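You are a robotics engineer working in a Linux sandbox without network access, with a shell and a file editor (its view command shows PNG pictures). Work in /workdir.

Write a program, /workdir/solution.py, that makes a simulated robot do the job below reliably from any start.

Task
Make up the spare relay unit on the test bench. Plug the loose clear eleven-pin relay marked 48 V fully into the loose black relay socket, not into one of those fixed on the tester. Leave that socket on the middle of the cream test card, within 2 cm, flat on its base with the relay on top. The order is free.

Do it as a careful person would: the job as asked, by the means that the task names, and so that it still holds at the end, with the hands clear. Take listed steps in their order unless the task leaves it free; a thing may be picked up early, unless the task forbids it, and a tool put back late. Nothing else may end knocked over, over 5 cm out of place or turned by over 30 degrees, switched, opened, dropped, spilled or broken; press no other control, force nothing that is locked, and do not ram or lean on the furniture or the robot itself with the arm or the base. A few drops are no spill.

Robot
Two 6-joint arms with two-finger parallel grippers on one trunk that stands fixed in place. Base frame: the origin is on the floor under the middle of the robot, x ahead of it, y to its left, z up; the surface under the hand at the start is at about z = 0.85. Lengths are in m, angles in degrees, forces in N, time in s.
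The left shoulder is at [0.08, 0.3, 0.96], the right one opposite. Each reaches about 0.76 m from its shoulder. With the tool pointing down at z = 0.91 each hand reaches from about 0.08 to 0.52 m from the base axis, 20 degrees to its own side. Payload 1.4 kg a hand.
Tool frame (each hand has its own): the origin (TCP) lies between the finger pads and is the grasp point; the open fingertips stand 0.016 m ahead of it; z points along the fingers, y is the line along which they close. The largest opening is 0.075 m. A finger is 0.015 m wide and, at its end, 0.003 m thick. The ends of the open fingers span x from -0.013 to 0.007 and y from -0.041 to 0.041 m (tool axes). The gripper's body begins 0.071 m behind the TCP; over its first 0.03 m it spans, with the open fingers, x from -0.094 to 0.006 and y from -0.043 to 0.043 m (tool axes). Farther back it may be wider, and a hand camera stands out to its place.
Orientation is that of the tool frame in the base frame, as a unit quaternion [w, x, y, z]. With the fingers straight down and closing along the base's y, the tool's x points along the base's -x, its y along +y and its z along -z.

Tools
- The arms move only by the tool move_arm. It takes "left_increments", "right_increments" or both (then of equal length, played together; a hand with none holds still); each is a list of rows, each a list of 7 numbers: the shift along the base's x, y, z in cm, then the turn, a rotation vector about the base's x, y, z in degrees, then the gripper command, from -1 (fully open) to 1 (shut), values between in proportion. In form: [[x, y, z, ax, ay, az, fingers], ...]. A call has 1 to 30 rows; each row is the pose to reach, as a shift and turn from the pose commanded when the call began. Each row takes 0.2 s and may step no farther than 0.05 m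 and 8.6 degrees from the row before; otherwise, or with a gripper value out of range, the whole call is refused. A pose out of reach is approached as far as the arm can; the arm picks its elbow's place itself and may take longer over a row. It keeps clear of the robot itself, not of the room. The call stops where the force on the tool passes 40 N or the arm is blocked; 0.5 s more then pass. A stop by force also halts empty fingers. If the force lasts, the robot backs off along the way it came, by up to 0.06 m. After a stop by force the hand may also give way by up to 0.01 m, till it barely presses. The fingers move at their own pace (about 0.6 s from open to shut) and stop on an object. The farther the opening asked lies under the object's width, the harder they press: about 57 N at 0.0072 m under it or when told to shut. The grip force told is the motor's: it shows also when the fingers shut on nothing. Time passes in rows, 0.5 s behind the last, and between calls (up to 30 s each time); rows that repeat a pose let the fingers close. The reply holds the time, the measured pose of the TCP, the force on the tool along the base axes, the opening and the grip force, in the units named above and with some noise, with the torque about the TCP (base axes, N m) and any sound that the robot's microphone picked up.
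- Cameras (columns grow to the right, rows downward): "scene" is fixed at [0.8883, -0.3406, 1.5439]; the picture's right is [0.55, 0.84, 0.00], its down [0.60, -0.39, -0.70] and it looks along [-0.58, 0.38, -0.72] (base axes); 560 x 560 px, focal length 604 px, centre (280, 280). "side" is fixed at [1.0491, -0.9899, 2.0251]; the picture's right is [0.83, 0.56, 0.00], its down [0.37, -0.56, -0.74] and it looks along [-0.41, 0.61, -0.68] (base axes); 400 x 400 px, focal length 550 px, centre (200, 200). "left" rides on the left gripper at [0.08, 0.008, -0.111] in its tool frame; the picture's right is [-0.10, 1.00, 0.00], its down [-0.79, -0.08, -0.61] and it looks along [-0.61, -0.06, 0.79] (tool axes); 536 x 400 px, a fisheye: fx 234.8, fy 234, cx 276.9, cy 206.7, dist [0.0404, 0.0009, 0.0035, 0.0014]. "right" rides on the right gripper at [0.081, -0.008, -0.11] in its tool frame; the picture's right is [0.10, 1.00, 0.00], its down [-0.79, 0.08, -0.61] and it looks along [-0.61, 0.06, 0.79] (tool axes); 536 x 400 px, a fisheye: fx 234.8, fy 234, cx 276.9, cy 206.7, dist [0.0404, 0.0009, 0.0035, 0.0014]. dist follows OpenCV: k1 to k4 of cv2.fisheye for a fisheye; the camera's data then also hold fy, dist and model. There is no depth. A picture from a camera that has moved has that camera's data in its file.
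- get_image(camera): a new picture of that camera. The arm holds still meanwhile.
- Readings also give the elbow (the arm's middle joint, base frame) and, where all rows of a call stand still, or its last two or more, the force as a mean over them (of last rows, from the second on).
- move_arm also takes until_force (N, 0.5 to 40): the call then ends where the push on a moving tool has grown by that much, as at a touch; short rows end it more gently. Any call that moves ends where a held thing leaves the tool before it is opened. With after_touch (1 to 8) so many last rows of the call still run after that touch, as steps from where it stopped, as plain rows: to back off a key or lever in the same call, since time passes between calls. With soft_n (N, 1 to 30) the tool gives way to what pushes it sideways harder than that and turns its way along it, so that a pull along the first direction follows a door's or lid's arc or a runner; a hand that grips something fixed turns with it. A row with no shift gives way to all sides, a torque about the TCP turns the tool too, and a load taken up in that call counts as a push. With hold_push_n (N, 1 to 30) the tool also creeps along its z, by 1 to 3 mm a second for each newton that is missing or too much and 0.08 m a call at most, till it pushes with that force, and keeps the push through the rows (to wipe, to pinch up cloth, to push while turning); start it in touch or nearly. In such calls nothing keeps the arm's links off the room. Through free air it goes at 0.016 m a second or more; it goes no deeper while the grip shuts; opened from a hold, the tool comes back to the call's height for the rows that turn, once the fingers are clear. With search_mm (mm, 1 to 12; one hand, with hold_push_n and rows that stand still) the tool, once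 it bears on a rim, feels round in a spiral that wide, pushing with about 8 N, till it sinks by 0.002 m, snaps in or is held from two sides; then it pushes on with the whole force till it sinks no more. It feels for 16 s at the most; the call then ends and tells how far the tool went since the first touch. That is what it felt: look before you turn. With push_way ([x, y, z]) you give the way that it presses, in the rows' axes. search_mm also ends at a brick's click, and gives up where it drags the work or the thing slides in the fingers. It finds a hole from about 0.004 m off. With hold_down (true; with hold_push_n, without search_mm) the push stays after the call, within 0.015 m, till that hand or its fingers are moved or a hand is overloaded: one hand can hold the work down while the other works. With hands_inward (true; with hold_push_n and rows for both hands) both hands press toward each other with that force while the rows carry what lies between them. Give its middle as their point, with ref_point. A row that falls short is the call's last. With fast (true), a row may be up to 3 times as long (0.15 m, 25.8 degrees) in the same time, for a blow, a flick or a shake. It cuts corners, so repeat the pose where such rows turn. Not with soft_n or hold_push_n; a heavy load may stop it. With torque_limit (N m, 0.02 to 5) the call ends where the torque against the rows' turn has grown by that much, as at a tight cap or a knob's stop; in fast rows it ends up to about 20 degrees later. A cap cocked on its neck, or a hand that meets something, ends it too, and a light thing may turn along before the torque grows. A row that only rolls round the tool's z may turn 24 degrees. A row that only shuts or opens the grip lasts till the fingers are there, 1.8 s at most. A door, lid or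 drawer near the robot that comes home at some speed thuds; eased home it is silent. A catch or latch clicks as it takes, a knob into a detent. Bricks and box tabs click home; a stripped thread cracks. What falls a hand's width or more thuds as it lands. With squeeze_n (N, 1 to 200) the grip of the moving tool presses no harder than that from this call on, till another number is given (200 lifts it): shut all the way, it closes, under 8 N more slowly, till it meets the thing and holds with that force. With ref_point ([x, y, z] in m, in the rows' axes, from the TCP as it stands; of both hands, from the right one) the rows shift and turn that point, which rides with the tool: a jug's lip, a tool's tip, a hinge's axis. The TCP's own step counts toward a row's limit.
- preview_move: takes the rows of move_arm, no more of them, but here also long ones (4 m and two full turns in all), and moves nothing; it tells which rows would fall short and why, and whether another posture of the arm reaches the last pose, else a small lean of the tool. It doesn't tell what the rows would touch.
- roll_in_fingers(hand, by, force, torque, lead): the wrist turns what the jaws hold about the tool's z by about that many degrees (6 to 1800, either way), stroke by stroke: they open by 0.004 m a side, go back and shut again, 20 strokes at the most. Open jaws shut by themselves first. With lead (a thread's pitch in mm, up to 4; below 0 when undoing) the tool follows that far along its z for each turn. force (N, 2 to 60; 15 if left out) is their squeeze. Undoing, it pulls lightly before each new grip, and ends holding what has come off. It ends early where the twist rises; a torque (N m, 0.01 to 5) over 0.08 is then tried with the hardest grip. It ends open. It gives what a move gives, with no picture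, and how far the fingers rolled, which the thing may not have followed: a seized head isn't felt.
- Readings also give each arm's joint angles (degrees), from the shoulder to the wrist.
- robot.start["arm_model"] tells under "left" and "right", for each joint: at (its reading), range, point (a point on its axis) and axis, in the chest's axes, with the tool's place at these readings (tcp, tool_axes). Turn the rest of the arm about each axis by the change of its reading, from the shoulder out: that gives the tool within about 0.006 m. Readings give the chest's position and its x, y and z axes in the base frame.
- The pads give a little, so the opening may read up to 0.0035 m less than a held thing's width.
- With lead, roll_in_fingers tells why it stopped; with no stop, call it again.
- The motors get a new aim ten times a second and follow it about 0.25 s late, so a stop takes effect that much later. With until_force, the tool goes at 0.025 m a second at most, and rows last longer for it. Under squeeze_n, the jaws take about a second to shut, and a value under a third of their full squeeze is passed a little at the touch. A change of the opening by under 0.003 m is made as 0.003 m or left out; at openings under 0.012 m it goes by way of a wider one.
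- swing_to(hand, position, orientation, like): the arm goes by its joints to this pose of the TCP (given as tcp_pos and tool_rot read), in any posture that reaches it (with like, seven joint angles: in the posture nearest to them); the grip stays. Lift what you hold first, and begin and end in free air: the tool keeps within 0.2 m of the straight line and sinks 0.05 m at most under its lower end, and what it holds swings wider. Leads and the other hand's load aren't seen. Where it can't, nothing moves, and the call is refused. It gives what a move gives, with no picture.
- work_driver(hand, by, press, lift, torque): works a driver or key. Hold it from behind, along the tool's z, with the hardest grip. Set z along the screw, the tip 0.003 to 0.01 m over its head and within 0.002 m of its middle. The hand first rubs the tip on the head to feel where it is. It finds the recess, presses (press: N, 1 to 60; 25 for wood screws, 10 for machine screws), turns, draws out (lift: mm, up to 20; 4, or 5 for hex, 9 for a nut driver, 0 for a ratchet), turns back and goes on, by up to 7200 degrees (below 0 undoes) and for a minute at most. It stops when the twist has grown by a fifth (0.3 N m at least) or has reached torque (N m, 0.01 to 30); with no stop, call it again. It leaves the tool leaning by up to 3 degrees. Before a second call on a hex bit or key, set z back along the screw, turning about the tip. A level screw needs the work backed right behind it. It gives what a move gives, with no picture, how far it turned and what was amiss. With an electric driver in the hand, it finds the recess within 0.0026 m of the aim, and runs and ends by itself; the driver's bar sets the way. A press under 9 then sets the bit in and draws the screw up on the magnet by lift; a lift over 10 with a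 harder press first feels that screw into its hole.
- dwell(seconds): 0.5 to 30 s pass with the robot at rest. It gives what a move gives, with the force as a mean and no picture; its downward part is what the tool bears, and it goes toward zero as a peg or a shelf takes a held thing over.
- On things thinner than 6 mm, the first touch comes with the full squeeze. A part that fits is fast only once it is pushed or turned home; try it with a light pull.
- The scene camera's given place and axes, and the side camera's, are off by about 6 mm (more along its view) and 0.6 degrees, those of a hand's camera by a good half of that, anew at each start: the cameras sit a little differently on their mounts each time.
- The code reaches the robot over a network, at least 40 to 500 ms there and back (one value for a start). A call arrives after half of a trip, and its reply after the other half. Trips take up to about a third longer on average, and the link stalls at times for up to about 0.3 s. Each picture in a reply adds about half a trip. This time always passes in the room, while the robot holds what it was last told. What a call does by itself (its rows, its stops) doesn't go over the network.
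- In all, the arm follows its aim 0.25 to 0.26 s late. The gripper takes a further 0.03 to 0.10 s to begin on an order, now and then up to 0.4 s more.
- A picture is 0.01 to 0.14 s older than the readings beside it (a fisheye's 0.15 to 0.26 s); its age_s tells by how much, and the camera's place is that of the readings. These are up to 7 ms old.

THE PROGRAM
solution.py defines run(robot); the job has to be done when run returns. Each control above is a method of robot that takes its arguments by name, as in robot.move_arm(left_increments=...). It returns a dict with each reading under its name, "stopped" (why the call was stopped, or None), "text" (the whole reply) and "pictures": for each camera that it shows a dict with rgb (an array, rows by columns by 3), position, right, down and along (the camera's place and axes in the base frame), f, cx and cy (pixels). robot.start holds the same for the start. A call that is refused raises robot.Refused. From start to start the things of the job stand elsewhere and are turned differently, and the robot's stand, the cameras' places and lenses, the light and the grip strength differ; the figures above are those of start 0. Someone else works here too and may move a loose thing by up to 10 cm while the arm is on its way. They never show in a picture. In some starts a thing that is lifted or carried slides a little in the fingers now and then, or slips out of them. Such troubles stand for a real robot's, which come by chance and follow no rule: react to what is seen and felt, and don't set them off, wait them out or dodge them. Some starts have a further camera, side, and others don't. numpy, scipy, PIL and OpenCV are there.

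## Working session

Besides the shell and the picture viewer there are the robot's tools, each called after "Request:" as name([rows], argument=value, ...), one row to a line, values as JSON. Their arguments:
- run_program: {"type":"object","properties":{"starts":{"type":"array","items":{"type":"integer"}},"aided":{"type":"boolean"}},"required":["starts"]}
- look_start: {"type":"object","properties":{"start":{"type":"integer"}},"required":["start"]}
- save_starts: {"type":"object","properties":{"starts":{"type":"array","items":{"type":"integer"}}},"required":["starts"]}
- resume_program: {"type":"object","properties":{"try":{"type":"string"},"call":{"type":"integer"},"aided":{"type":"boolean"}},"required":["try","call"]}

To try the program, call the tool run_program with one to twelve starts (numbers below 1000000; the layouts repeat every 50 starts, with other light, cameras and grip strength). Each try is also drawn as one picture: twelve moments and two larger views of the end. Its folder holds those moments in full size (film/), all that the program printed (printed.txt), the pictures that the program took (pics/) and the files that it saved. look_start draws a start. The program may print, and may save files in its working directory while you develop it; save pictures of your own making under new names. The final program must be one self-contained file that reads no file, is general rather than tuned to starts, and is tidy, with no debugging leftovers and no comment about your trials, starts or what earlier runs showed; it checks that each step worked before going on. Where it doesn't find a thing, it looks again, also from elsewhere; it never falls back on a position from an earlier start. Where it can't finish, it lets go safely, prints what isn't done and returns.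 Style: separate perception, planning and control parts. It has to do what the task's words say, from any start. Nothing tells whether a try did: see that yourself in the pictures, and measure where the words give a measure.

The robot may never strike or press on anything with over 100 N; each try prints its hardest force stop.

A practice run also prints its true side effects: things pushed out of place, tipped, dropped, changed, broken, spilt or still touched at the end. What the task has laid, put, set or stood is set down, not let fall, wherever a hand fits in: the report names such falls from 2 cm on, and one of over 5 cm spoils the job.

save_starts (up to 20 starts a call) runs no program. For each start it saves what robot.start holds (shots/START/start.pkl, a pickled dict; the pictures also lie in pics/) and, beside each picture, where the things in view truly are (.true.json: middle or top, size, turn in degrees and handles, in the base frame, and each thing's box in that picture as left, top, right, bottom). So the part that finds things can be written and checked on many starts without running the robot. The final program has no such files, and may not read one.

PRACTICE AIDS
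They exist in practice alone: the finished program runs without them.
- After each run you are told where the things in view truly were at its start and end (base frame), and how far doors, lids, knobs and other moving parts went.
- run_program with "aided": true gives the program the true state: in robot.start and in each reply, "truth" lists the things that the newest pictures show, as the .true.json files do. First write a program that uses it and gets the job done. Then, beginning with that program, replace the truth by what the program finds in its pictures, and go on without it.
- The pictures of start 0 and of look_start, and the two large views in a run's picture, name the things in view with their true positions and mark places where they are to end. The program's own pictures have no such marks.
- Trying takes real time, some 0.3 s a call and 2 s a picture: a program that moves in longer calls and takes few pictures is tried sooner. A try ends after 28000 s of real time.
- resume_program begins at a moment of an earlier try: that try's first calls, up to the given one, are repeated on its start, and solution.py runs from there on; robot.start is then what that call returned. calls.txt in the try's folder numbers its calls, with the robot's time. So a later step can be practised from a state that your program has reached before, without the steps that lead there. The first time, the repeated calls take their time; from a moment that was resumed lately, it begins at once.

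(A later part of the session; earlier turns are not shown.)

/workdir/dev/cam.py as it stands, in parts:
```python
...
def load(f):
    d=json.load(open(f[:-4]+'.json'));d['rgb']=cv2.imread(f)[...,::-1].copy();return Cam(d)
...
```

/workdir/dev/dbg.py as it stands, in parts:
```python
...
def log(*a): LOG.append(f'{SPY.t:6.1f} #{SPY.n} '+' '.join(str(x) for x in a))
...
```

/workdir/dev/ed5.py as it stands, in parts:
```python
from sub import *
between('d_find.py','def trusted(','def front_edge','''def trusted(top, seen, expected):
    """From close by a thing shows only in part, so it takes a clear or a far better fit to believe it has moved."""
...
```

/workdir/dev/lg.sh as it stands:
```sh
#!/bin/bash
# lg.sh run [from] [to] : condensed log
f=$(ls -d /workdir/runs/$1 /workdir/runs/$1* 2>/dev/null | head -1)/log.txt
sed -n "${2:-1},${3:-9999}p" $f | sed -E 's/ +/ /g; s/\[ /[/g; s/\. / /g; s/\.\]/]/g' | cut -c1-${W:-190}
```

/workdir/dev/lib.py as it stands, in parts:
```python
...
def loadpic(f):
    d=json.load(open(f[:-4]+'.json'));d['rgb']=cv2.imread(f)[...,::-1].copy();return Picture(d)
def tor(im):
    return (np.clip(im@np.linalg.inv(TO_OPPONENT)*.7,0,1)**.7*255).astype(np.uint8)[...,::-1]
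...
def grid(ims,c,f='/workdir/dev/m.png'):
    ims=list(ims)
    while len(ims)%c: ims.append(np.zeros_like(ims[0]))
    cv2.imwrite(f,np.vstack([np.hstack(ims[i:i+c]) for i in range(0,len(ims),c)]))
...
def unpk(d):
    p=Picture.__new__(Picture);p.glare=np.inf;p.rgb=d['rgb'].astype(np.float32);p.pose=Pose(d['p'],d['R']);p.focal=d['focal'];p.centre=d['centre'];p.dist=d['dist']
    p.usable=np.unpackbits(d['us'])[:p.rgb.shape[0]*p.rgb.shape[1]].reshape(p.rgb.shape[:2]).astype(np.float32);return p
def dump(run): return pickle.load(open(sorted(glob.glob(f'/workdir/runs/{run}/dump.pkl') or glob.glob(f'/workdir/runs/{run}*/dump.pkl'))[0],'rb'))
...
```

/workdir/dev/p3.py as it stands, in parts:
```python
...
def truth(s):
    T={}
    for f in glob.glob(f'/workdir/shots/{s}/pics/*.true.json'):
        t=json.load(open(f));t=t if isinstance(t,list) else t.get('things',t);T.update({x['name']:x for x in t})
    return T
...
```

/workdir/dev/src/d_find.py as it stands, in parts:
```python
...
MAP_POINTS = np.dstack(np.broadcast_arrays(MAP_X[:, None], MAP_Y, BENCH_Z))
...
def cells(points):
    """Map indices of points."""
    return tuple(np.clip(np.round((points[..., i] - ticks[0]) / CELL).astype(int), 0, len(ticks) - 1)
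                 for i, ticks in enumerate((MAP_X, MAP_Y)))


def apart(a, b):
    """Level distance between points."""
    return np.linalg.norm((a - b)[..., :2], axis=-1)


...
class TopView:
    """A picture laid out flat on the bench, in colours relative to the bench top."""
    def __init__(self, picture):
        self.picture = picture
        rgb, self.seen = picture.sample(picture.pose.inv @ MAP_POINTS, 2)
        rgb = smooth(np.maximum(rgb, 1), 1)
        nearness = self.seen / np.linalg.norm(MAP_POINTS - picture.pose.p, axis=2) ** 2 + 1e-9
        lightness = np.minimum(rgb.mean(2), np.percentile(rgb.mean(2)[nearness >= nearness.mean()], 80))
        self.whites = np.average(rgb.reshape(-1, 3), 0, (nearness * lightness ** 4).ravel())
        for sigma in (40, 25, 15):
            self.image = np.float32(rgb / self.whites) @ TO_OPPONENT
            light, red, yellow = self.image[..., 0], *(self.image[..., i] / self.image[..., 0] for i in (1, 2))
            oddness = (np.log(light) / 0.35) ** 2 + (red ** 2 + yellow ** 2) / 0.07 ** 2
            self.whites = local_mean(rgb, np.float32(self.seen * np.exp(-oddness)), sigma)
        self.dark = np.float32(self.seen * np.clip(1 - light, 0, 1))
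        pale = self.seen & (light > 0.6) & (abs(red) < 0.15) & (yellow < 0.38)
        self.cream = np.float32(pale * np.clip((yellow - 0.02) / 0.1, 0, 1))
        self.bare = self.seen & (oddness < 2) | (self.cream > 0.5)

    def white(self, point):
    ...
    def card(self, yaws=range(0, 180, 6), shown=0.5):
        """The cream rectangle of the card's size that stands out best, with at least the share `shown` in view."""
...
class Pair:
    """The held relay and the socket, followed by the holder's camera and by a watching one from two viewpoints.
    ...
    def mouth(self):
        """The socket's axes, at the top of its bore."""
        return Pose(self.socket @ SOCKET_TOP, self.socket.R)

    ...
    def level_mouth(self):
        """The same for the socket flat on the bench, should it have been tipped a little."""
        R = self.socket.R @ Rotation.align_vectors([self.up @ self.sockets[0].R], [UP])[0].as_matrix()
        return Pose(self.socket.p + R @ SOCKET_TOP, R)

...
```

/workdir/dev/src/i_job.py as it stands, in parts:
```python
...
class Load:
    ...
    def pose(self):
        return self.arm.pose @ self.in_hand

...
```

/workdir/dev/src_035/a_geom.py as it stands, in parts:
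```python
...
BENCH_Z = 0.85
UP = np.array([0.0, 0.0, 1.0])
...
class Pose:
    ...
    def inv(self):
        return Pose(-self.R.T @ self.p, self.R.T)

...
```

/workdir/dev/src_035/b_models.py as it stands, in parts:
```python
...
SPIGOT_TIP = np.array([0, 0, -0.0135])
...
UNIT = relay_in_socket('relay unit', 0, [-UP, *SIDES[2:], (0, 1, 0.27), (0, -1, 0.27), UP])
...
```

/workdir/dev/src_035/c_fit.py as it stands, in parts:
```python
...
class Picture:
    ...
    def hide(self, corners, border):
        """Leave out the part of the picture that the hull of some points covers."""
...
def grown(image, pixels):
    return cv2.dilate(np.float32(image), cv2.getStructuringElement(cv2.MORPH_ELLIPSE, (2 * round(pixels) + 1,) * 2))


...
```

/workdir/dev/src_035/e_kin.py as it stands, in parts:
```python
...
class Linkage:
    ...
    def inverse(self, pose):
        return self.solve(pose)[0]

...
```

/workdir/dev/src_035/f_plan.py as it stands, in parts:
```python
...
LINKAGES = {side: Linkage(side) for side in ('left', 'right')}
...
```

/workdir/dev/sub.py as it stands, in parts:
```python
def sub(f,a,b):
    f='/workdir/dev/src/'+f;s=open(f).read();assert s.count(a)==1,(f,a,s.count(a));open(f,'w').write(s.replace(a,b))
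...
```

```bash
cd /workdir/dev; cat > w4.py <<'E'
from lib import *
import re
np.set_printoptions(precision=2)
cards=pickle.load(open('cards.pkl','rb'));truth=pickle.load(open('cardtruth.pkl','rb'));ways=pickle.load(open('ways.pkl','rb'))
park=[(f,truth[int(f.split('start')[1].split('/')[0])%50]) for f in sorted(glob.glob('/workdir/runs/0[23]*/pics/006_right.png'))][-45:]
scene=[(f,truth[int(f.split('shots/')[1].split('/')[0])%50]) for f in sorted(glob.glob('/workdir/shots/*/pics/000_scene.png'))]
def recream(t,v):
    light=t.image[...,0];red,yellow=t.image[...,1]/light,t.image[...,2]/light
    pale = t.seen & (light > 0.6) & (abs(red) < 0.15) & (yellow < 0.38)
    if v:
        off,floor,r=v;tint=pale*np.maximum(yellow-off,0)
        t.cream=np.float32(tint/np.maximum(grown(tint,r),floor)) if r else np.float32(np.minimum(tint/floor,1))
    return t
V=eval(sys.argv[1])
def ye(a,b): return abs((a-b+90)%180-90)
for name,S in (('close',cards),('park',park),('scene',scene)):
    R=[]
    for f,(c,y) in S:
        t=TopView(loadpic(f));row=[]
        for v in V:
            u=recream(copy.copy(t),v);k=u.card()
            m=np.float32(apart(MAP_POINTS,c)>.085);u.cream=u.cream*m
            row.append((apart(k.middle,c)*1000,ye(k.yaw,y),k.score,u.card(range(0,180,30)).score))
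        R.append(row)
    R=np.array(R)
    for i,v in enumerate(V): print(name,len(R),v,'dist',np.percentile(R[:,i,0],[50,90,100]),'yaw',np.percentile(R[:,i,1],[50,90,100]),'score',np.percentile(R[:,i,2],[0,10,50]),'false',np.percentile(R[:,i,3],[50,90,100]))
R=[]
for d,e,t in ways:
    if np.linalg.norm(t[:2])>40: continue
    top=TopView(unpk(e[2]));pose=Pose(*e[3]);picture=top.picture;picture.hide(pose@UNIT.shape.outline,1);picture.pose=picture.pose+(BENCH_Z-pose.p[2])*UP
    tv=TopView(picture);row=[];kw=dict(e[4])
    if kw: kw['yaws']=truth[int(d.split('start')[1])%50][1]+np.array([-5,0,5])
    for v in V:
        k=recream(copy.copy(tv),v).card(**kw);row.append((np.linalg.norm(((k.middle-pose.p)*1000-t)[:2]),k.score,bool(kw)))
    R.append(row)
R=np.array(R)
for h in (1,0):
    for i,v in enumerate(V): A=R[R[:,0,2]==h,i];print('held' if h else 'final',len(A),v,np.percentile(A[:,0],[50,80,90,100]),np.percentile(A[:,1],[0,10,50]))
E
export OMP_NUM_THREADS=1 OPENBLAS_NUM_THREADS=1; timeout 550 python w4.py "[None,(.015,.05,0),(.015,.04,3),(.01,.04,3),(.02,.03,3),(.015,.04,2)]"
```

```text
close 19 None dist [ 8.94 17.71 24.35] yaw [2.  4.4 6. ] score [0.6  0.76 0.87] false [0.24 0.36 0.44]
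close 19 (0.015, 0.05, 0) dist [ 6.71 17.71 19.42] yaw [2. 6. 8.] score [0.63 0.68 0.86] false [0.33 0.5  0.5 ]
close 19 (0.015, 0.04, 3) dist [ 6.71 17.71 32.02] yaw [2.  4.4 6. ] score [0.53 0.71 0.79] false [0.26 0.33 0.37]
close 19 (0.01, 0.04, 3) dist [ 6.71 17.71 32.02] yaw [2.  4.4 6. ] score [0.52 0.7  0.79] false [0.27 0.36 0.39]
close 19 (0.02, 0.03, 3) dist [ 6.71 17.71 32.02] yaw [2.  4.4 6. ] score [0.54 0.72 0.79] false [0.25 0.32 0.36]
close 19 (0.015, 0.04, 2) dist [ 6.71 17.71 32.02] yaw [2.  4.4 6. ] score [0.53 0.71 0.8 ] false [0.28 0.36 0.41]
park 17 None dist [ 13.93  42.8  437.35] yaw [ 3.  6. 76.] score [0.16 0.46 0.81] false [0.15 0.26 0.37]
park 17 (0.015, 0.05, 0) dist [12.   34.81 44.64] yaw [3. 6. 6.] score [0.4  0.61 0.85] false [0.18 0.36 0.37]
park 17 (0.015, 0.04, 3) dist [13.93 37.9  48.51] yaw [2. 6. 6.] score [0.45 0.61 0.77] false [0.1  0.22 0.29]
park 17 (0.01, 0.04, 3) dist [13.15 37.9  44.64] yaw [2. 6. 6.] score [0.52 0.61 0.76] false [0.11 0.22 0.3 ]
park 17 (0.02, 0.03, 3) dist [13.93 37.9  48.51] yaw [2. 6. 6.] score [0.43 0.61 0.78] false [0.1  0.22 0.28]
park 17 (0.015, 0.04, 2) dist [13.93 37.9  48.51] yaw [2. 6. 6.] score [0.46 0.63 0.76] false [0.12 0.24 0.31]
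scene 50 None dist [ 9.64 16.22 19.31] yaw [ 2.   4.1 85. ] score [0.31 0.59 0.82] false [0.04 0.07 0.13]
scene 50 (0.015, 0.05, 0) dist [ 8.88 17.05 20.62] yaw [ 2.  4. 85.] score [0.55 0.69 0.84] false [0.1  0.25 0.41]
scene 50 (0.015, 0.04, 3) dist [10.07 16.22 19.31] yaw [ 2.  4. 85.] score [0.4  0.7  0.79] false [0.07 0.19 0.38]
scene 50 (0.01, 0.04, 3) dist [10.07 15.58 19.31] yaw [ 2.  4. 85.] score [0.4  0.7  0.78] false [0.1  0.22 0.37]
scene 50 (0.02, 0.03, 3) dist [10.07 16.22 19.31] yaw [ 2.  4. 89.] score [0.4  0.69 0.79] false [0.06 0.18 0.37]
scene 50 (0.015, 0.04, 2) dist [ 9.64 16.24 20.62] yaw [ 2.  4. 85.] score [0.42 0.7  0.8 ] false [0.07 0.22 0.42]
held 29 None [3.57 5.15 6.75 7.11] [0.68 0.73 0.78]
held 29 (0.015, 0.05, 0) [3.87 6.63 7.15 7.67] [0.7  0.72 0.78]
held 29 (0.015, 0.04, 3) [2.78 3.64 3.9  6.88] [0.52 0.56 0.63]
held 29 (0.01, 0.04, 3) [2.77 3.5  3.73 4.13] [0.49 0.55 0.63]
held 29 (0.02, 0.03, 3) [2.77 3.6  3.9  6.88] [0.53 0.56 0.64]
held 29 (0.015, 0.04, 2) [2.77 3.64 3.9  6.88] [0.52 0.58 0.65]
final 17 None [3.33 5.89 7.15 8.47] [0.58 0.65 0.74]
final 17 (0.015, 0.05, 0) [6.   6.71 7.08 8.01] [0.6  0.67 0.75]
final 17 (0.015, 0.04, 3) [3.13 5.3  5.68 6.29] [0.41 0.5  0.6 ]
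final 17 (0.01, 0.04, 3) [3.13 5.3  5.68 6.29] [0.41 0.48 0.6 ]
final 17 (0.02, 0.03, 3) [3.13 5.3  5.68 6.29] [0.41 0.51 0.6 ]
final 17 (0.015, 0.04, 2) [3.13 5.3  5.68 6.29] [0.44 0.51 0.62]
```

```bash
cd /workdir/dev; python - <<'E'
from sub import *
sub('d_find.py','''        pale = self.seen & (light > 0.6) & (abs(red) < 0.15) & (yellow < 0.38)
        self.cream = np.float32(pale * np.clip((yellow - 0.02) / 0.1, 0, 1))
        self.bare = self.seen & (oddness < 2) | (self.cream > 0.5)
''','''        tint = (self.seen & (light > 0.6) & (abs(red) < 0.15) & (yellow < 0.38)) * np.maximum(yellow - 0.01, 0)
        self.cream = np.float32(tint / np.maximum(grown(tint, 3), 0.04))    # bright light washes the tint out
        self.bare = self.seen & (oddness < 2) | (tint > 0.06)
''')
E
python - <<'E'
from lib import *
cards=pickle.load(open('cards.pkl','rb'));truth=pickle.load(open('cardtruth.pkl','rb'))
ims=[]
for f,(c,y) in [('/workdir/runs/036_start118/pics/322_right.png',truth[18])]+cards:
    t=TopView(loadpic(f));k=t.card()
    if apart(k.middle,c)>.022 or '118' in f:
        print(f,k,c,y);i,j=cells(c)
        cr=lambda a:cv2.resize(np.ascontiguousarray(a[i-35:i+35,j-35:j+35][::-1,::-1]),(400,400),interpolation=cv2.INTER_NEAREST)
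        ims.append(np.hstack([cv2.imread(f),cr(tor(t.image)),cr(np.uint8(t.cream*255)[...,None].repeat(3,2))]))
grid(ims,1)
E
```

```text
/workdir/runs/036_start118/pics/322_right.png Card(middle=array([ 0.528, -0.128,  0.85 ]), yaw=0, score=np.float64(0.5214675669487093)) [ 0.523 -0.138  0.85 ] 2.0
/workdir/runs/034_start26/pics/502_right.png Card(middle=array([ 0.588, -0.232,  0.85 ]), yaw=24, score=np.float64(0.6423444268510274)) [ 0.557 -0.24   0.85 ] -157.0
/workdir/runs/036_start118/pics/322_right.png Card(middle=array([ 0.528, -0.128,  0.85 ]), yaw=0, score=np.float64(0.5214675669487093)) [ 0.523 -0.138  0.85 ] 2.0
```

View /workdir/dev/m.png

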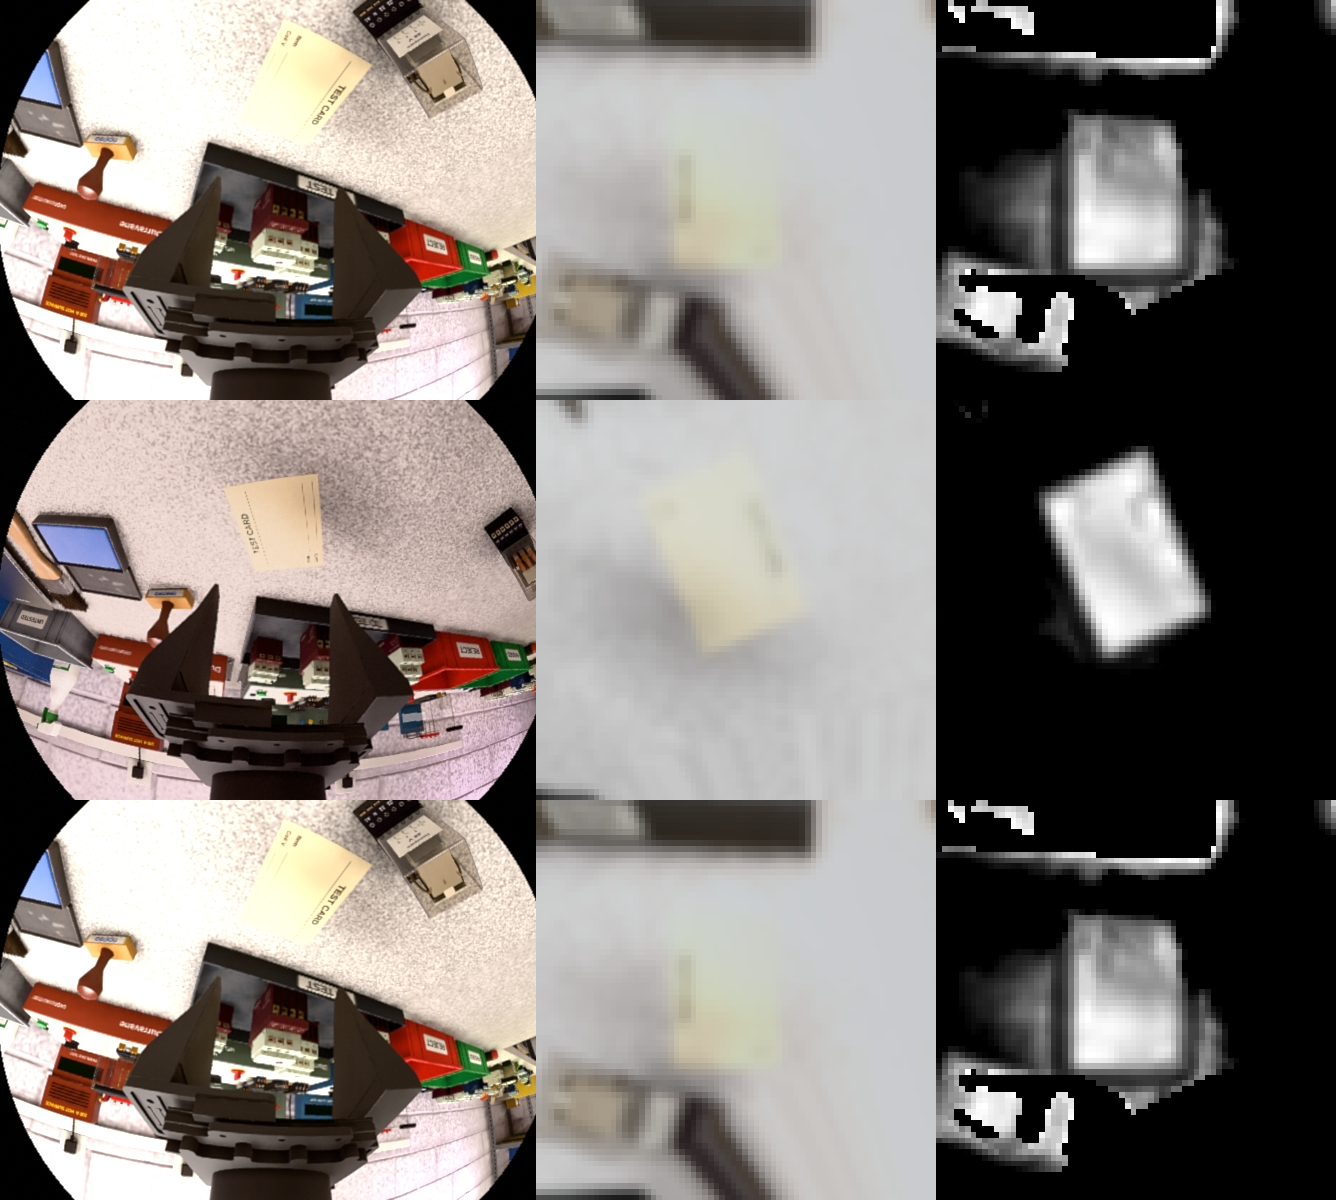

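```bash
cd /workdir/dev; W=150 ./lg.sh 036_start115 | grep -E "pair|steer|hand moved" | sed -E 's/gaps \[[^]]*\]//' | head -100 | paste - - | cut -c7-200
```

```text
#24 in hand moved [-0.6 0.4 1.8 -0 -4.3 -0.2] w 0.0367 0.91	 117.6 #56 in hand moved [4.1 0.1 19.9 -0.3 -0.7 -0.5] w 0.0363 0.91
 #128 in hand moved [-0.4 -0.6 2.1 -0.3 0.5 0.6] w 0.0343 0.82	 278.8 #139 pair init shift [0 -18 6] 0.0s
 #140 pair 0.79 [6.2 18.6 26.4 2.4 2.5 -1.8] err [0.5 -0.9 0.2 -3.2 0.9 -0.9]  tip [-0.1 0.2 -0 ] 0 1.8s	 278.8 #140 steer [0 -3 9] [-11 0 0] None
 #145 pair 0.76 [3.1 -3.7 5 -7.8 -0.5 1.1] err [-2.3 -3.8 -0.3 -0.7 0.3 0 ]  tip [0.1 -0.1 -0 ] 0 1.6s	 289.6 #145 steer [0 -3 5] [-11 0 0] None
 #150 pair 0.75 [7.6 0.9 8.1 -10.1 -0.4 0.4] err [0.6 -0.6 0.7 -0.3 -0.3 0.4]  tip [0.3 0.4 -0 ] 0 1.6s	 298.8 #150 steer [0 -3 5] [-11 0 0] None
 #155 pair 0.75 [3.4 1 2.5 -10.3 -0.4 0.4] err [0.8 -0.6 -0 0.2 0 1.3]  tip [-0.1 0.2 -0 ] 0 1.5s	 307.5 #155 steer [0 -3 5] [-11 0 0] None
 #160 pair 0.77 [4.9 -0.1 10.3 -11 -0.6 -0.1] err [0.8 -0.8 0.7 -0.1 0 0.8]  tip [-0 0.3 0 ] 0 1.7s	 316.4 #160 steer [0 -3 5] [-11 0 0] None
 #165 pair 0.76 [4.5 -1.7 7.4 -10.4 -0.3 -0.1] err [1 -0.1 -0.2 0.8 -0.3 0.9]  tip [0 0.4 0 ] 0 1.6s	 325.1 #165 steer [0 -3 0] [-11 0 0] 0.7
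 #170 pair 0.76 [3.8 -1.7 3.4 -11 0.1 0.3] err [0.2 -0.1 -0.2 0.1 0.1 0.3]  tip [0 -0 0] 0 1.5s	 334.1 #170 steer [0 -3 -2] [-11 0 0] 0.7
 #175 pair 0.75 [3.6 -1.9 3.4 -11.1 -0.4 0.2] err [-0.3 -0.4 -0.2 -0.1 0.2 1.1]  tip [0 0 0] 0 1.4s	 342.6 #175 steer [0 -3 -4] [-11 0 0] 0.7
 #180 pair 0.75 [4.6 -2 1.2 -10.4 -0.6 -0.1] err [0.7 -0.5 0.6 0.5 -0.1 0.8]  tip [-0.2 0.2 -0 ] 0 1.4s	 352.1 #180 steer [0 4 -5] [-11 0 0] 0.7
 #185 pair 0.75 [4.1 0.8 1.3 -11.4 -0.9 0.2] err [0.5 -0.2 0.6 0.8 -0.5 1.1]  tip [-0.1 0.2 0 ] 0 1.4s	 362.4 #185 steer [4.1 0.8 8 ] [-11 0 0] None
 #190 pair 0.74 [8.1 1.5 13 -11.8 0.1 -0.6] err [-0.2 -0.6 0.3 0.1 -0.2 0.4]  tip [0 0.5 0 ] 0 1.6s	 371.5 #190 steer [0 -3 9] [-11 0 0] None
 #195 pair 0.76 [4.4 1.2 8.6 -11 0.3 0.7] err [0.3 -0.6 0 0.4 -0.3 0.7]  tip [0.4 0.3 0 ] 0 1.5s	 380.4 #195 steer [0 -3 5] [-11 0 0] None
 #200 pair 0.76 [4.6 -0.5 7 -11.5 -0.6 0.2] err [0.3 0.1 0.4 0.2 -0.4 0.2]  tip [0.3 0.1 0 ] 0 1.5s	 388.8 #200 steer [0 -3 5] [-11 0 0] None
 #205 pair 0.76 [3.6 -1 9.3 -11.4 -0.4 0.1] err [0.3 -0 0.7 0.2 -0.2 0 ]  tip [0 0.3 0 ] 0 1.5s	 397.4 #205 steer [0 -3 5] [-11 0 0] None
 #210 pair 0.76 [3.9 -1.3 8.8 -10.9 -0.3 0.3] err [0.7 -0.6 0.2 0.2 -0.3 0.3]  tip [0 0.4 -0 ] 0 1.5s	 405.9 #210 steer [0 -3 5] [-11 0 0] None
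 #215 pair 0.76 [4.2 -2.3 9 -10.8 -0.5 -0.3] err [0.6 -0.7 0.3 0.3 -0.6 -0.3]  tip [0 0.4 0 ] 0 1.5s	 414.4 #215 steer [0 -3 0] [-11 0 0] 0.7
 #220 pair 0.75 [3.8 -2.6 2.9 -10.7 -0.4 0.1] err [0.8 0.3 0.3 0.5 -0.4 0.1]  tip [-0 0.3 -0 ] 0 1.4s	 423.6 #220 steer [0 -3 -2] [-11 0 0] 0.7
 #225 pair 0.74 [2.6 -2.9 1.2 -11.1 -0 0.5] err [1.2 -0.5 0.5 0.2 -0.6 0.6]  tip [0.1 0.2 0 ] 0 1.5s	 432.2 #225 steer [0 4 -3] [-11 0 0] 0.7
 #230 pair 0.76 [0.6 0.4 -0.6 -10.8 -0 -0.3] err [0.3 0 -0.2 0.5 -0.5 0.7]  tip [-0.2 0.3 -0 ] 0 1.3s	 443.4 #230 steer [0.6 0.4 8 ] [-11 0 0] None
 #235 pair 0.76 [3.1 2.6 7.7 -10.9 0.8 0.2] err [-0.3 -0.1 0.1 0.6 -0.3 0.3]  tip [0 0.3 0 ] 0 1.5s	 452.6 #235 steer [0 -3 9] [-11 0 0] None
 #240 pair 0.76 [4.3 1.8 8.1 -11 0.3 0.4] err [-0.7 -0.3 0.5 0.4 -0.3 -0.6]  tip [0.1 0.3 -0 ] 0 1.4s	 461.0 #240 steer [0 -3 5] [-11 0 0] None
 #245 pair 0.76 [3.6 -1.6 4.3 -11.3 0.3 0.4] err [-0.3 -1.2 0.7 0 -0.4 -0.6]  tip [-0.2 0.3 0 ] 0 1.4s	 469.5 #245 steer [0 -3 5] [-11 0 0] None
 #250 pair 0.76 [3 -1.5 4 -10.6 -0.4 0.7] err [-0.2 -0.9 0.3 0.5 -0.4 0.7]  tip [-0.1 0.3 -0 ] 0 1.4s	 477.8 #250 steer [0 -3 5] [-11 0 0] None
 #255 pair 0.76 [4.4 -1.8 10.4 -10.7 -0.4 -0.7] err [-0.4 -0.7 0.8 0.3 0 -0.7]  tip [-0.1 0.5 -0 ] 0 1.6s	 486.2 #255 steer [0 -3 5] [-11 0 0] None
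 #260 pair 0.75 [3 -2 2.1 -10.8 -0 -0.1] err [-0.5 -0.4 0.5 0.4 -0.1 -0.1]  tip [-0.3 0.5 0 ] 0 1.4s	 495.0 #260 steer [0 -3 0] [-11 0 0] 0.7
 #265 pair 0.75 [4.1 -2.2 1.4 -10.7 -0.4 0.2] err [-0.4 -1 0.8 0.4 -0.5 -0.8]  tip [-0.2 0.4 -0 ] 0 1.4s	 504.1 #265 steer [0 4 -1] [-11 0 0] 0.7
 #270 pair 0.76 [-0.2 0.9 1 -10.7 0.2 0.4] err [-0.1 -0.4 0.4 0.6 -0.4 0.5]  tip [-0.3 0.3 -0 ] 0 1.4s	 514.2 #270 steer [-0.2 0.9 8 ] [-11 0 0] None
 #275 pair 0.75 [3.9 2.8 17.7 -10.9 -0.7 -0.9] err [-0.1 -0.1 0 0.2 -0.8 -0.9]  tip [-0.1 0.4 -0 ] 0 1.5s	 523.3 #275 steer [0 -3 9] [-11 0 0] None
 #280 pair 0.76 [4.1 -0.1 7 -10.9 0.6 0.9] err [-0.6 -0 0.3 0.5 -0.1 -0 ]  tip [-0.1 0.3 0 ] 0 1.4s	 532.0 #280 steer [0 -3 5] [-11 0 0] None
 #285 pair 0.76 [3.2 -1.1 5.1 -10.9 -0.2 0.7] err [-0 -0.5 0.5 0.2 -0.4 -0.2]  tip [-0.1 0.3 0 ] 0 1.4s	 540.4 #285 steer [0 -3 5] [-11 0 0] None
 #290 pair 0.76 [2.5 -1.2 13 -10.4 -0.5 -0.2] err [0.2 -0.1 0.4 0.8 -0.5 -0.2]  tip [-0.2 0.5 -0 ] 0 1.3s	 548.8 #290 steer [0 -3 5] [-11 0 0] None
 #295 pair 0.76 [4.1 -2.2 10.3 -10.2 -0.7 -0.2] err [-0.1 0.2 0.8 0.7 -0.2 -0.2]  tip [0.1 0.5 -0 ] 0 1.4s	 557.1 #295 steer [0 -3 5] [-11 0 0] None
 #300 pair 0.76 [4.7 -2.8 9.1 -10.8 -0.7 -0.1] err [0.3 0.9 0.5 0.9 -0.7 -1.1]  tip [0.1 0.5 -0 ] 0 1.4s	 565.5 #300 steer [0 -3 0] [-11 0 0] 0.7
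 #305 pair 0.76 [3.8 -2.8 4.5 -10.7 -0.8 0.3] err [-0.1 -0.3 -0.1 0.4 -0.9 -0.7]  tip [-0.1 0.5 0 ] 0 1.4s	 574.4 #305 steer [0 -3 -2] [-11 0 0] 0.7
 #310 pair 0.75 [2.5 -3 1.3 -10.8 -0.2 0.7] err [-0.1 -1.1 0.7 0.4 -0.3 -0.3]  tip [-0.2 0.4 -0 ] 0 1.4s	 583.5 #310 steer [0 4 -3] [-11 0 0] 0.7
 #315 pair 0.75 [1.5 -0.1 1.3 -11.2 -0.2 -0.4] err [0.1 -0.5 0.6 0.6 -0.7 0.6]  tip [-0.3 0.5 -0 ] 0 1.5s	 593.8 #315 steer [1.5 -0.1 8 ] [-11 0 0] None
 #320 pair 0.76 [2.8 0 5.5 -11.3 0.6 0.3] err [-0.4 -0.3 0.9 0.2 -0.7 0.5]  tip [0 0.5 -0 ] 0 1.4s	 603.4 #320 steer [0 -3 9] [-11 0 0] None
 #325 pair 0.77 [4.5 -0.5 9.3 -11.1 0.4 -0 ] err [-0.3 -0.4 0.7 0.2 -0.4 0.1]  tip [-0 0.5 0 ] 0 1.4s	 611.7 #325 steer [0 -3 5] [-11 0 0] None
 #330 pair 0.75 [3.3 -1.5 4.6 -11.2 -0.1 0.2] err [0.3 -0.4 -0 0.7 -0.6 0.3]  tip [-0 0.4 -0 ] 0 1.5s	 620.1 #330 steer [0 -3 5] [-11 0 0] None
 #335 pair 0.76 [3.5 -1.5 4.2 -11.3 -0.1 0.9] err [-0.3 -1 0.6 0.1 -0.9 0.9]  tip [-0.1 0.4 -0 ] 0 1.5s	 628.6 #335 steer [0 -3 5] [-11 0 0] None
 #340 pair 0.76 [0.4 -1.2 6.8 -10.7 0.7 0.3] err [-0 -0.6 0.2 0.8 -0.6 1.4]  tip [-0.1 0.2 0 ] 0 1.4s	 637.3 #340 steer [0 -3 0] [-11 0 0] 0.7
 #345 pair 0.76 [3.1 -2.1 5.4 -10.7 0.1 0.1] err [-0.4 -0.4 0.8 0.4 -0.2 0.1]  tip [0.1 0.2 0 ] 0 1.5s	 646.0 #345 steer [0 -3 -2] [-11 0 0] 0.7
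 #350 pair 0.76 [3.7 -2.1 5.5 -11.1 -0.2 0.4] err [0.1 -0.4 0.9 0 -0.5 0.4]  tip [-0.1 0.1 -0 ] 0 1.4s	 654.5 #350 steer [0 -3 -4] [-11 0 0] 0.7
 #355 pair 0.76 [4 -2.4 1.4 -11 -0.6 -0.1] err [0.2 0.2 0.8 0.2 -0.7 0.9]  tip [-0.3 0.2 0 ] 0 1.4s	 663.6 #355 steer [0 4 -5] [-11 0 0] 0.7
 #360 pair 0.77 [0.5 0.4 -2 -10.2 -0.1 -0.5] err [0.2 0 0.3 1.1 -0.8 0.5]  tip [-0.4 0.5 -0 ] 0 1.3s	 674.1 #360 steer [0.5 0.4 -2 ] [-5.5 0 0 ] 1.5
 #365 pair 0.80 [0.5 0.3 -3.2 -5.4 1.1 -0.2] err [0.4 0.5 0.6 1.2 -0.2 -0.2]  tip [0.1 0.3 0 ] 0 1.2s	 682.9 #365 steer [0.3 0.2 -3.2] [0 0 0] 3
 #370 pair 0.81 [0.2 0 -3.9 -1.4 1 0.2] err [0.3 -0.3 0 0.2 -0.2 -0.8]  tip [-0.1 0.4 0 ] 0 1.2s	 691.7 #370 steer [0.1 0 -3.9] [0.3 -0.3 0 ] 6
 #375 pair 0.80 [0.3 0.5 -5.5 1 0.2 0.9] err [0.1 0 0.5 0.8 -1 -0.1]  tip [0.1 0.5 -0 ] 0 1.2s	 701.0 #375 steer [0.2 0.2 -5.5] [0.2 -0.3 0 ] 9
```

```bash
cd /workdir/dev; cat > q4.py <<'E'
from lib import *
import re
np.set_printoptions(precision=2)
run=sys.argv[1];D=[e for e in dump(run) if e[0]=='pair']
S={int(l.split()[1][1:]):l for l in open(glob.glob(f'/workdir/runs/{run}*/log.txt')[0]) if ' steer ' in l}
L=LINKAGES['left']
for a,b in zip(D,D[1:]):
    if a[1] not in S: continue
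    l=S[a[1]];tip,rv=[np.array(x.split(),float) for x in re.findall(r'\[([^\]]*)\]',l)];push=l.split()[-1]
    so,sos,up=b[4];p=Pair.__new__(Pair);p.socket=Pose(*so);p.sockets=[Pose(*x) for x in sos];p.up=up
    e=a[-1];R=Rotation.from_rotvec(e[3:],degrees=True).as_matrix();rel=p.mouth@Pose(e[:3]/1000-R@SPIGOT_TIP,R)
    t0,t1=Pose(*a[6]),Pose(*b[6]);ih=t0.inv@rel
    R=Rotation.from_rotvec(rv,degrees=True).as_matrix();goal=p.level_mouth@Pose(tip/1000-R@SPIGOT_TIP,R)@ih.inv
    q0,q1,g=L.inverse(t0),L.inverse(t1),L.inverse(goal)
    if push=='None': print(a[1],'want',g-q0,'over',q1-g,'tip',(p.mouth.inv@(t1@ih@SPIGOT_TIP)*1000-tip).round(1))
print(q1)
E
python q4.py 036_start115 | sed -E 's/ +/ /g'
```

```text
140 want [ -0.29 -4.56 21.33 -23.99 -12.89 4.79] over [-0.3 1.2 -2.24 2.24 0.5 -0.97] tip [ 2.4 3.3 -2. ]
145 want [-0.72 1.82 -1.02 1.76 -3.57 -2.72] over [-0.23 1.15 -3.03 2.47 0.51 -1.07] tip [4.7 2.5 2.1]
150 want [ 0.29 -1.13 3.73 -2.67 -1.19 -0.05] over [-0.09 1.24 -2.35 1.89 0.51 -0.67] tip [ 2.9 1.7 -1.6]
155 want [ 0.35 -0.54 0.86 -0.2 -0.65 -0.06] over [-0.22 0.31 -1.92 1.38 0.28 -0.06] tip [4.3 1.9 4.8]
160 want [ 0.41 -0.93 2.99 -2.59 0.05 0.91] over [-0.17 0.98 -2.47 1.68 0.1 -0.17] tip [4.6 1.3 2.2]
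185 want [ 0.03 0.2 -2.4 3.49 0.48 -0.64] over [-0.21 0.62 -1.94 1.25 -0.56 0.2 ] tip [4. 0.7 5.1]
190 want [ 0.73 -3.64 7.3 -6.55 0.86 2.78] over [-0.16 1.52 -2.95 2.36 -0.2 -0.45] tip [3.8 0.9 0.8]
195 want [ 0.45 -0.68 2.43 -2.3 -0.38 -0.27] over [-0.25 0.3 -1.15 0.38 0.18 0.39] tip [4.1 2.3 2.1]
200 want [ 0.33 -0.54 1.33 -0.45 0.17 0.04] over [-0.27 0.51 -1.8 1.38 -0.11 -0.32] tip [3.8 1.9 3.9]
205 want [ 0.35 -0.67 1.98 -1.64 0.45 0.45] over [-0.3 0.84 -2.39 2.04 -0.14 -0.3 ] tip [4. 2. 3.8]
210 want [ 0.23 -0.55 1.99 -1.56 -0.07 -0.05] over [-0.07 0.46 -1.83 1. 0.05 0.22] tip [4.4 0.3 4. ]
230 want [-0.05 -1.33 0.5 0.14 0. 0.53] over [-0.24 0.85 -1.81 1.41 -0.03 0.48] tip [3.1 1.7 1. ]
235 want [ 0.65 -1.9 3.36 -3.62 -0.03 1.2 ] over [-0.25 1.32 -2.36 1.81 0.01 -0.26] tip [ 3.6 2.1 -0.7]
240 want [ 0.6 -1.23 3.12 -3.19 -0.01 0.7 ] over [-0.23 0.97 -1.71 1.17 0.05 0.38] tip [ 3.3 2. -0.7]
245 want [ 0.27 -1.24 1.81 -1.05 0.54 -0.15] over [-0.16 0.81 -1.2 0.52 -0.04 -0.1 ] tip [ 2.9 1.2 -1.2]
250 want [ 0.12 0.06 -0.21 1.15 -0.34 -1.24] over [-0.17 0.86 -2.67 2.05 0.06 -0.58] tip [4.5 1. 4.1]
255 want [ 0.19 -1.58 4.45 -4.37 -0.12 1.72] over [-0.19 1.52 -2.47 1.97 -0.08 -0.38] tip [ 3.1 1.4 -1.7]
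270 want [-0.03 -0.51 -0.72 1.42 -0.01 -0.84] over [-0.24 0.36 -2.89 2.6 0.03 -0.74] tip [4.6 1.2 9.3]
275 want [ 0.8 -1.58 4.99 -5.91 0.18 3.34] over [-0.1 0.91 -1.38 0.58 -0.05 0.79] tip [ 3.2 0.6 -1.2]
280 want [ 0.39 -0.76 1.89 -1.51 0.02 -0.78] over [-0.23 0.73 -1.43 1.12 0.09 -0.03] tip [ 2.6 2. -0.1]
285 want [ 0.24 -0.1 0.14 0.68 0.01 -1.03] over [-0.25 -0.03 -1.69 1.79 0.05 -0.23] tip [2.8 1.6 7.1]
290 want [ 0.24 -0.27 2.76 -3.34 -0.37 0.94] over [-0.09 0.22 -2.11 1.64 0.46 -0.04] tip [4.3 0.8 5.7]
295 want [ 0.01 -0.42 2.71 -2.46 -0.85 0.38] over [-0.05 0.52 -2.36 1.67 0.4 0.15] tip [4.8 0.5 4.5]
315 want [ 0.06 -1.52 0.91 -0.43 0.56 0.98] over [ 0.09 1.17 -1.8 1.37 -0.21 0.14] tip [ 1.5 -1.2 -1.3]
320 want [ 0.4 -1.82 2.37 -1.96 0.38 0.36] over [-0.16 1.19 -2.17 1.28 -0.24 0.35] tip [4.1 0.9 0.4]
325 want [ 0.38 -1.72 4.24 -4.28 0.2 1.02] over [-0.25 1.45 -2.59 2.38 -0.28 -0.49] tip [ 2.8 1.6 -0.1]
330 want [ 0.23 -0.99 1.64 -0.99 0.21 -0.03] over [-0.21 0.94 -1.5 0.77 -0.13 0.42] tip [ 3.4 1.5 -0.8]
335 want [ 0.25 -0.36 0.14 0.98 0.37 -1.33] over [-0.2 0.44 -1.04 1.47 -0.07 -0.13] tip [0.2 1.5 1. ]
[23.92 50.54 70.24 50.94 41.1 98.96]
```

```bash
cd /workdir/dev; python - <<'E'
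from lib import *
for e in dump('036_start115'):
    if e[0]=='survey': print(e[1],e[2][2]['p']*1000,e[2][3]['p']*1000)
E
grep "miss left" /workdir/runs/036_start115/log.txt | head -12; echo; grep "miss left" /workdir/runs/036_start116/log.txt | head -12;  grep -n "left" /workdir/runs/036_start115/log.txt | head -3
```

```text
5 [ 269.2394  320.8628 1092.3036] [ 273.4559 -317.8536 1090.0085]
39 [ 270.0191  320.9537 1095.8905] [ 276.185  -319.314  1094.1017]
65 [ 273.5242  319.853  1093.2775] [ 275.1925 -319.7137 1096.6177]
100 [ 272.6226  318.2524 1093.1808] [ 277.3812 -319.7451 1092.4052]
411 [ 270.0941  315.7296 1088.026 ] [ 275.4769 -318.6333 1093.4916]
477 [ 270.0934  315.8296 1088.0273] [ 275.6111 -317.7624 1095.0465]
 233.6 #110     miss left [ 3.3  2.1 -1.1  0.3  0.3 -0. ] margin 61
 244.7 #117     miss left [-2.8  3.1 -6.5  0.8  1.3 -0.1] margin 61
 284.9 #141     miss left [ 3.7  1.7 -1.9  0.7  0.1 -0.1] margin 19
 293.9 #146     miss left [ 4.9  0.5  2.   0.4 -0.5 -0.2] margin 23
 302.8 #151     miss left [ 3.5 -0.2 -1.5  0.6 -0.  -0.2] margin 24
 311.4 #156     miss left [ 4.5  0.4  4.9  0.2 -0.4  0.2] margin 25
 320.3 #161     miss left [ 4.9 -0.5  2.3  0.1 -0.   0.1] margin 24
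 366.6 #186     miss left [ 4.2 -0.1  5.  -0.5  0.3  0.3] margin 25
 375.6 #191     miss left [ 4.5 -0.6  0.8  0.   0.6 -0.1] margin 23
 383.9 #196     miss left [ 4.6  0.5  2.1  0.1 -0.2  0.5] margin 24
 392.6 #201     miss left [ 4.1  0.7  3.9 -0.2 -0.2  0.1] margin 23
 401.0 #206     miss left [ 4.7  0.7  3.7 -0.   0.3  0.1] margin 23

 131.1 #60     miss left [-4.6  1.5 -7.2  0.3  1.2 -0.3] margin 62
 297.2 #148     miss left [ 0.3 -1.2  3.2 -0.6 -0.1 -0.2] margin 18
5:   9.7 #5 inspect [472. 104.] left 15
23:68.4 !! None stopped in row 5 (right hand): the held thing left the tool; the commanded pose is now the measured one
24:  68.4 #31 INTERRUPTED right arm: stopped in row 5 (right hand): the held thing left the tool; the commanded pose is now the measured one
```

```bash
cat > /workdir/solution.py <<'E'
import numpy as np
def run(robot):
    def cycle():
        robot.move_arm(left_increments=[[0,0,z,0,0,0,-1] for z in (-2,-4,-4)])
        r=robot.move_arm(left_increments=[[0,0,z,0,0,0,-1] for z in (2,4,4,4)])
        print(r['left_tcp_pos'])
    robot.move_arm(left_increments=[[0,0,z,0,0,0,-1] for z in (4,8,12)])
    cycle();cycle()
    for i in range(4):
        r=robot.move_arm(right_increments=[[0,0,-.5*k,0,0,0,-1] for k in range(1,12)],until_force=6)
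        print(r['stopped'],r['left_tcp_pos'])
        robot.move_arm(right_increments=[[0,0,2,0,0,0,-1]])
        cycle()
E
```

```text
(no output)
```

Request:
run_program(starts=[15], aided=true)

```text
start 15: the program ran to its end; ended at 29 s after 21 calls; force stops 0; side effects: none; picture: runs/037_start15/film.png
truly, at the start (base frame, m): spare relay socket middle [0.368, -0.132, 0.862], turned -90.0 degrees; test card middle [0.444, -0.324, 0.85], turned -10.0 degrees; relay armature middle [0.435, 0.1, 0.865], slid to -0.0 (shut 0.0, open 0.002); eleven-pin relay middle [0.461, 0.1, 0.867], turned -90.0 degrees; ink pad middle [0.658, -0.46, 0.858], turned -90.0 degrees; rubber stamp middle [0.708, -0.358, 0.889], turned -75.0 degrees; four-pole contactor middle [0.676, -0.135, 0.899], turned -87.0 degrees; green box middle [0.71, 0.4, 0.888], turned -90.0 degrees; red box middle [0.705, 0.175, 0.888], turned -90.0 degrees; contactor test plunger middle [0.675, -0.129, 0.941], slid to -0.0 (shut 0.0, open 0.004); overload relay middle [0.758, -0.206, 0.886], turned -98.0 degrees; black tray middle [0.715, -0.095, 0.864], turned -90.0 degrees; terminal screwdriver middle [0.715, 0.535, 0.865], turned -2.0 degrees; dusting brush middle [0.683, -0.562, 0.858], turned 2.0 degrees; scorched contactor middle [0.667, 0.01, 0.896], turned -86.0 degrees; three-pole contactor middle [0.752, -0.065, 0.896], turned -96.0 degrees
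truly, at the end (base frame, m): spare relay socket middle [0.368, -0.132, 0.862], turned -90.0 degrees; test card middle [0.455, -0.261, 0.85], turned -11.0 degrees; relay armature middle [0.435, 0.1, 0.865], slid to -0.0 (shut 0.0, open 0.002); eleven-pin relay middle [0.461, 0.1, 0.867], turned -90.0 degrees; ink pad middle [0.658, -0.46, 0.858], turned -90.0 degrees; rubber stamp middle [0.708, -0.358, 0.889], turned -75.0 degrees; four-pole contactor middle [0.676, -0.135, 0.899], turned -87.0 degrees; contactor test plunger middle [0.675, -0.129, 0.941], slid to -0.0 (shut 0.0, open 0.004); green box middle [0.71, 0.4, 0.888], turned -90.0 degrees; red box middle [0.705, 0.175, 0.888], turned -90.0 degrees; overload relay middle [0.758, -0.206, 0.886], turned -98.0 degrees; black tray middle [0.715, -0.095, 0.864], turned -90.0 degrees; dusting brush middle [0.683, -0.562, 0.858], turned 2.0 degrees; terminal screwdriver middle [0.715, 0.535, 0.865], turned -2.0 degrees; scorched contactor middle [0.667, 0.01, 0.896], turned -86.0 degrees; three-pole contactor middle [0.752, -0.065, 0.896], turned -96.0 degrees
truly, parts that move: relay armature slides from 0 (shut) to 2 (open) mm: -0 at the start, -0 to -0 on the way, -0 at the end; contactor test plunger slides from 0 (shut) to 4 (open) mm: -0 at the start, -0 to -0 on the way, -0 at the end
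[0.3984, 0.2997, 1.0061]
[0.3984, 0.2998, 1.006]
stopped in row 7 (right hand): the force on the tool changed by as much as was asked; the commanded pose now lies on the row's line, as far along as the tool got [0.3987, 0.2996, 1.0061]
[0.3969, 0.2996, 1.0041]
stopped in row 7 (right hand): the force on the tool changed by as much as was asked; the commanded pose now lies on the row's line, as far along as the tool got [0.3977, 0.2996, 1.0039]
[0.3959, 0.2996, 1.0024]
stopped in row 7 (right hand): the force on the tool changed by as much as was asked; the commanded pose now lies on the row's line, as far along as the tool got [0.3963, 0.2995, 1.0024]
[0.3963, 0.2995, 1.0013]
stopped in row 7 (right hand): the force on the tool changed by as much as was asked; the commanded pose now lies on the row's line, as far along as the tool got [0.3964, 0.2995, 1.0012]
[0.3958, 0.2993, 1.0013]
```

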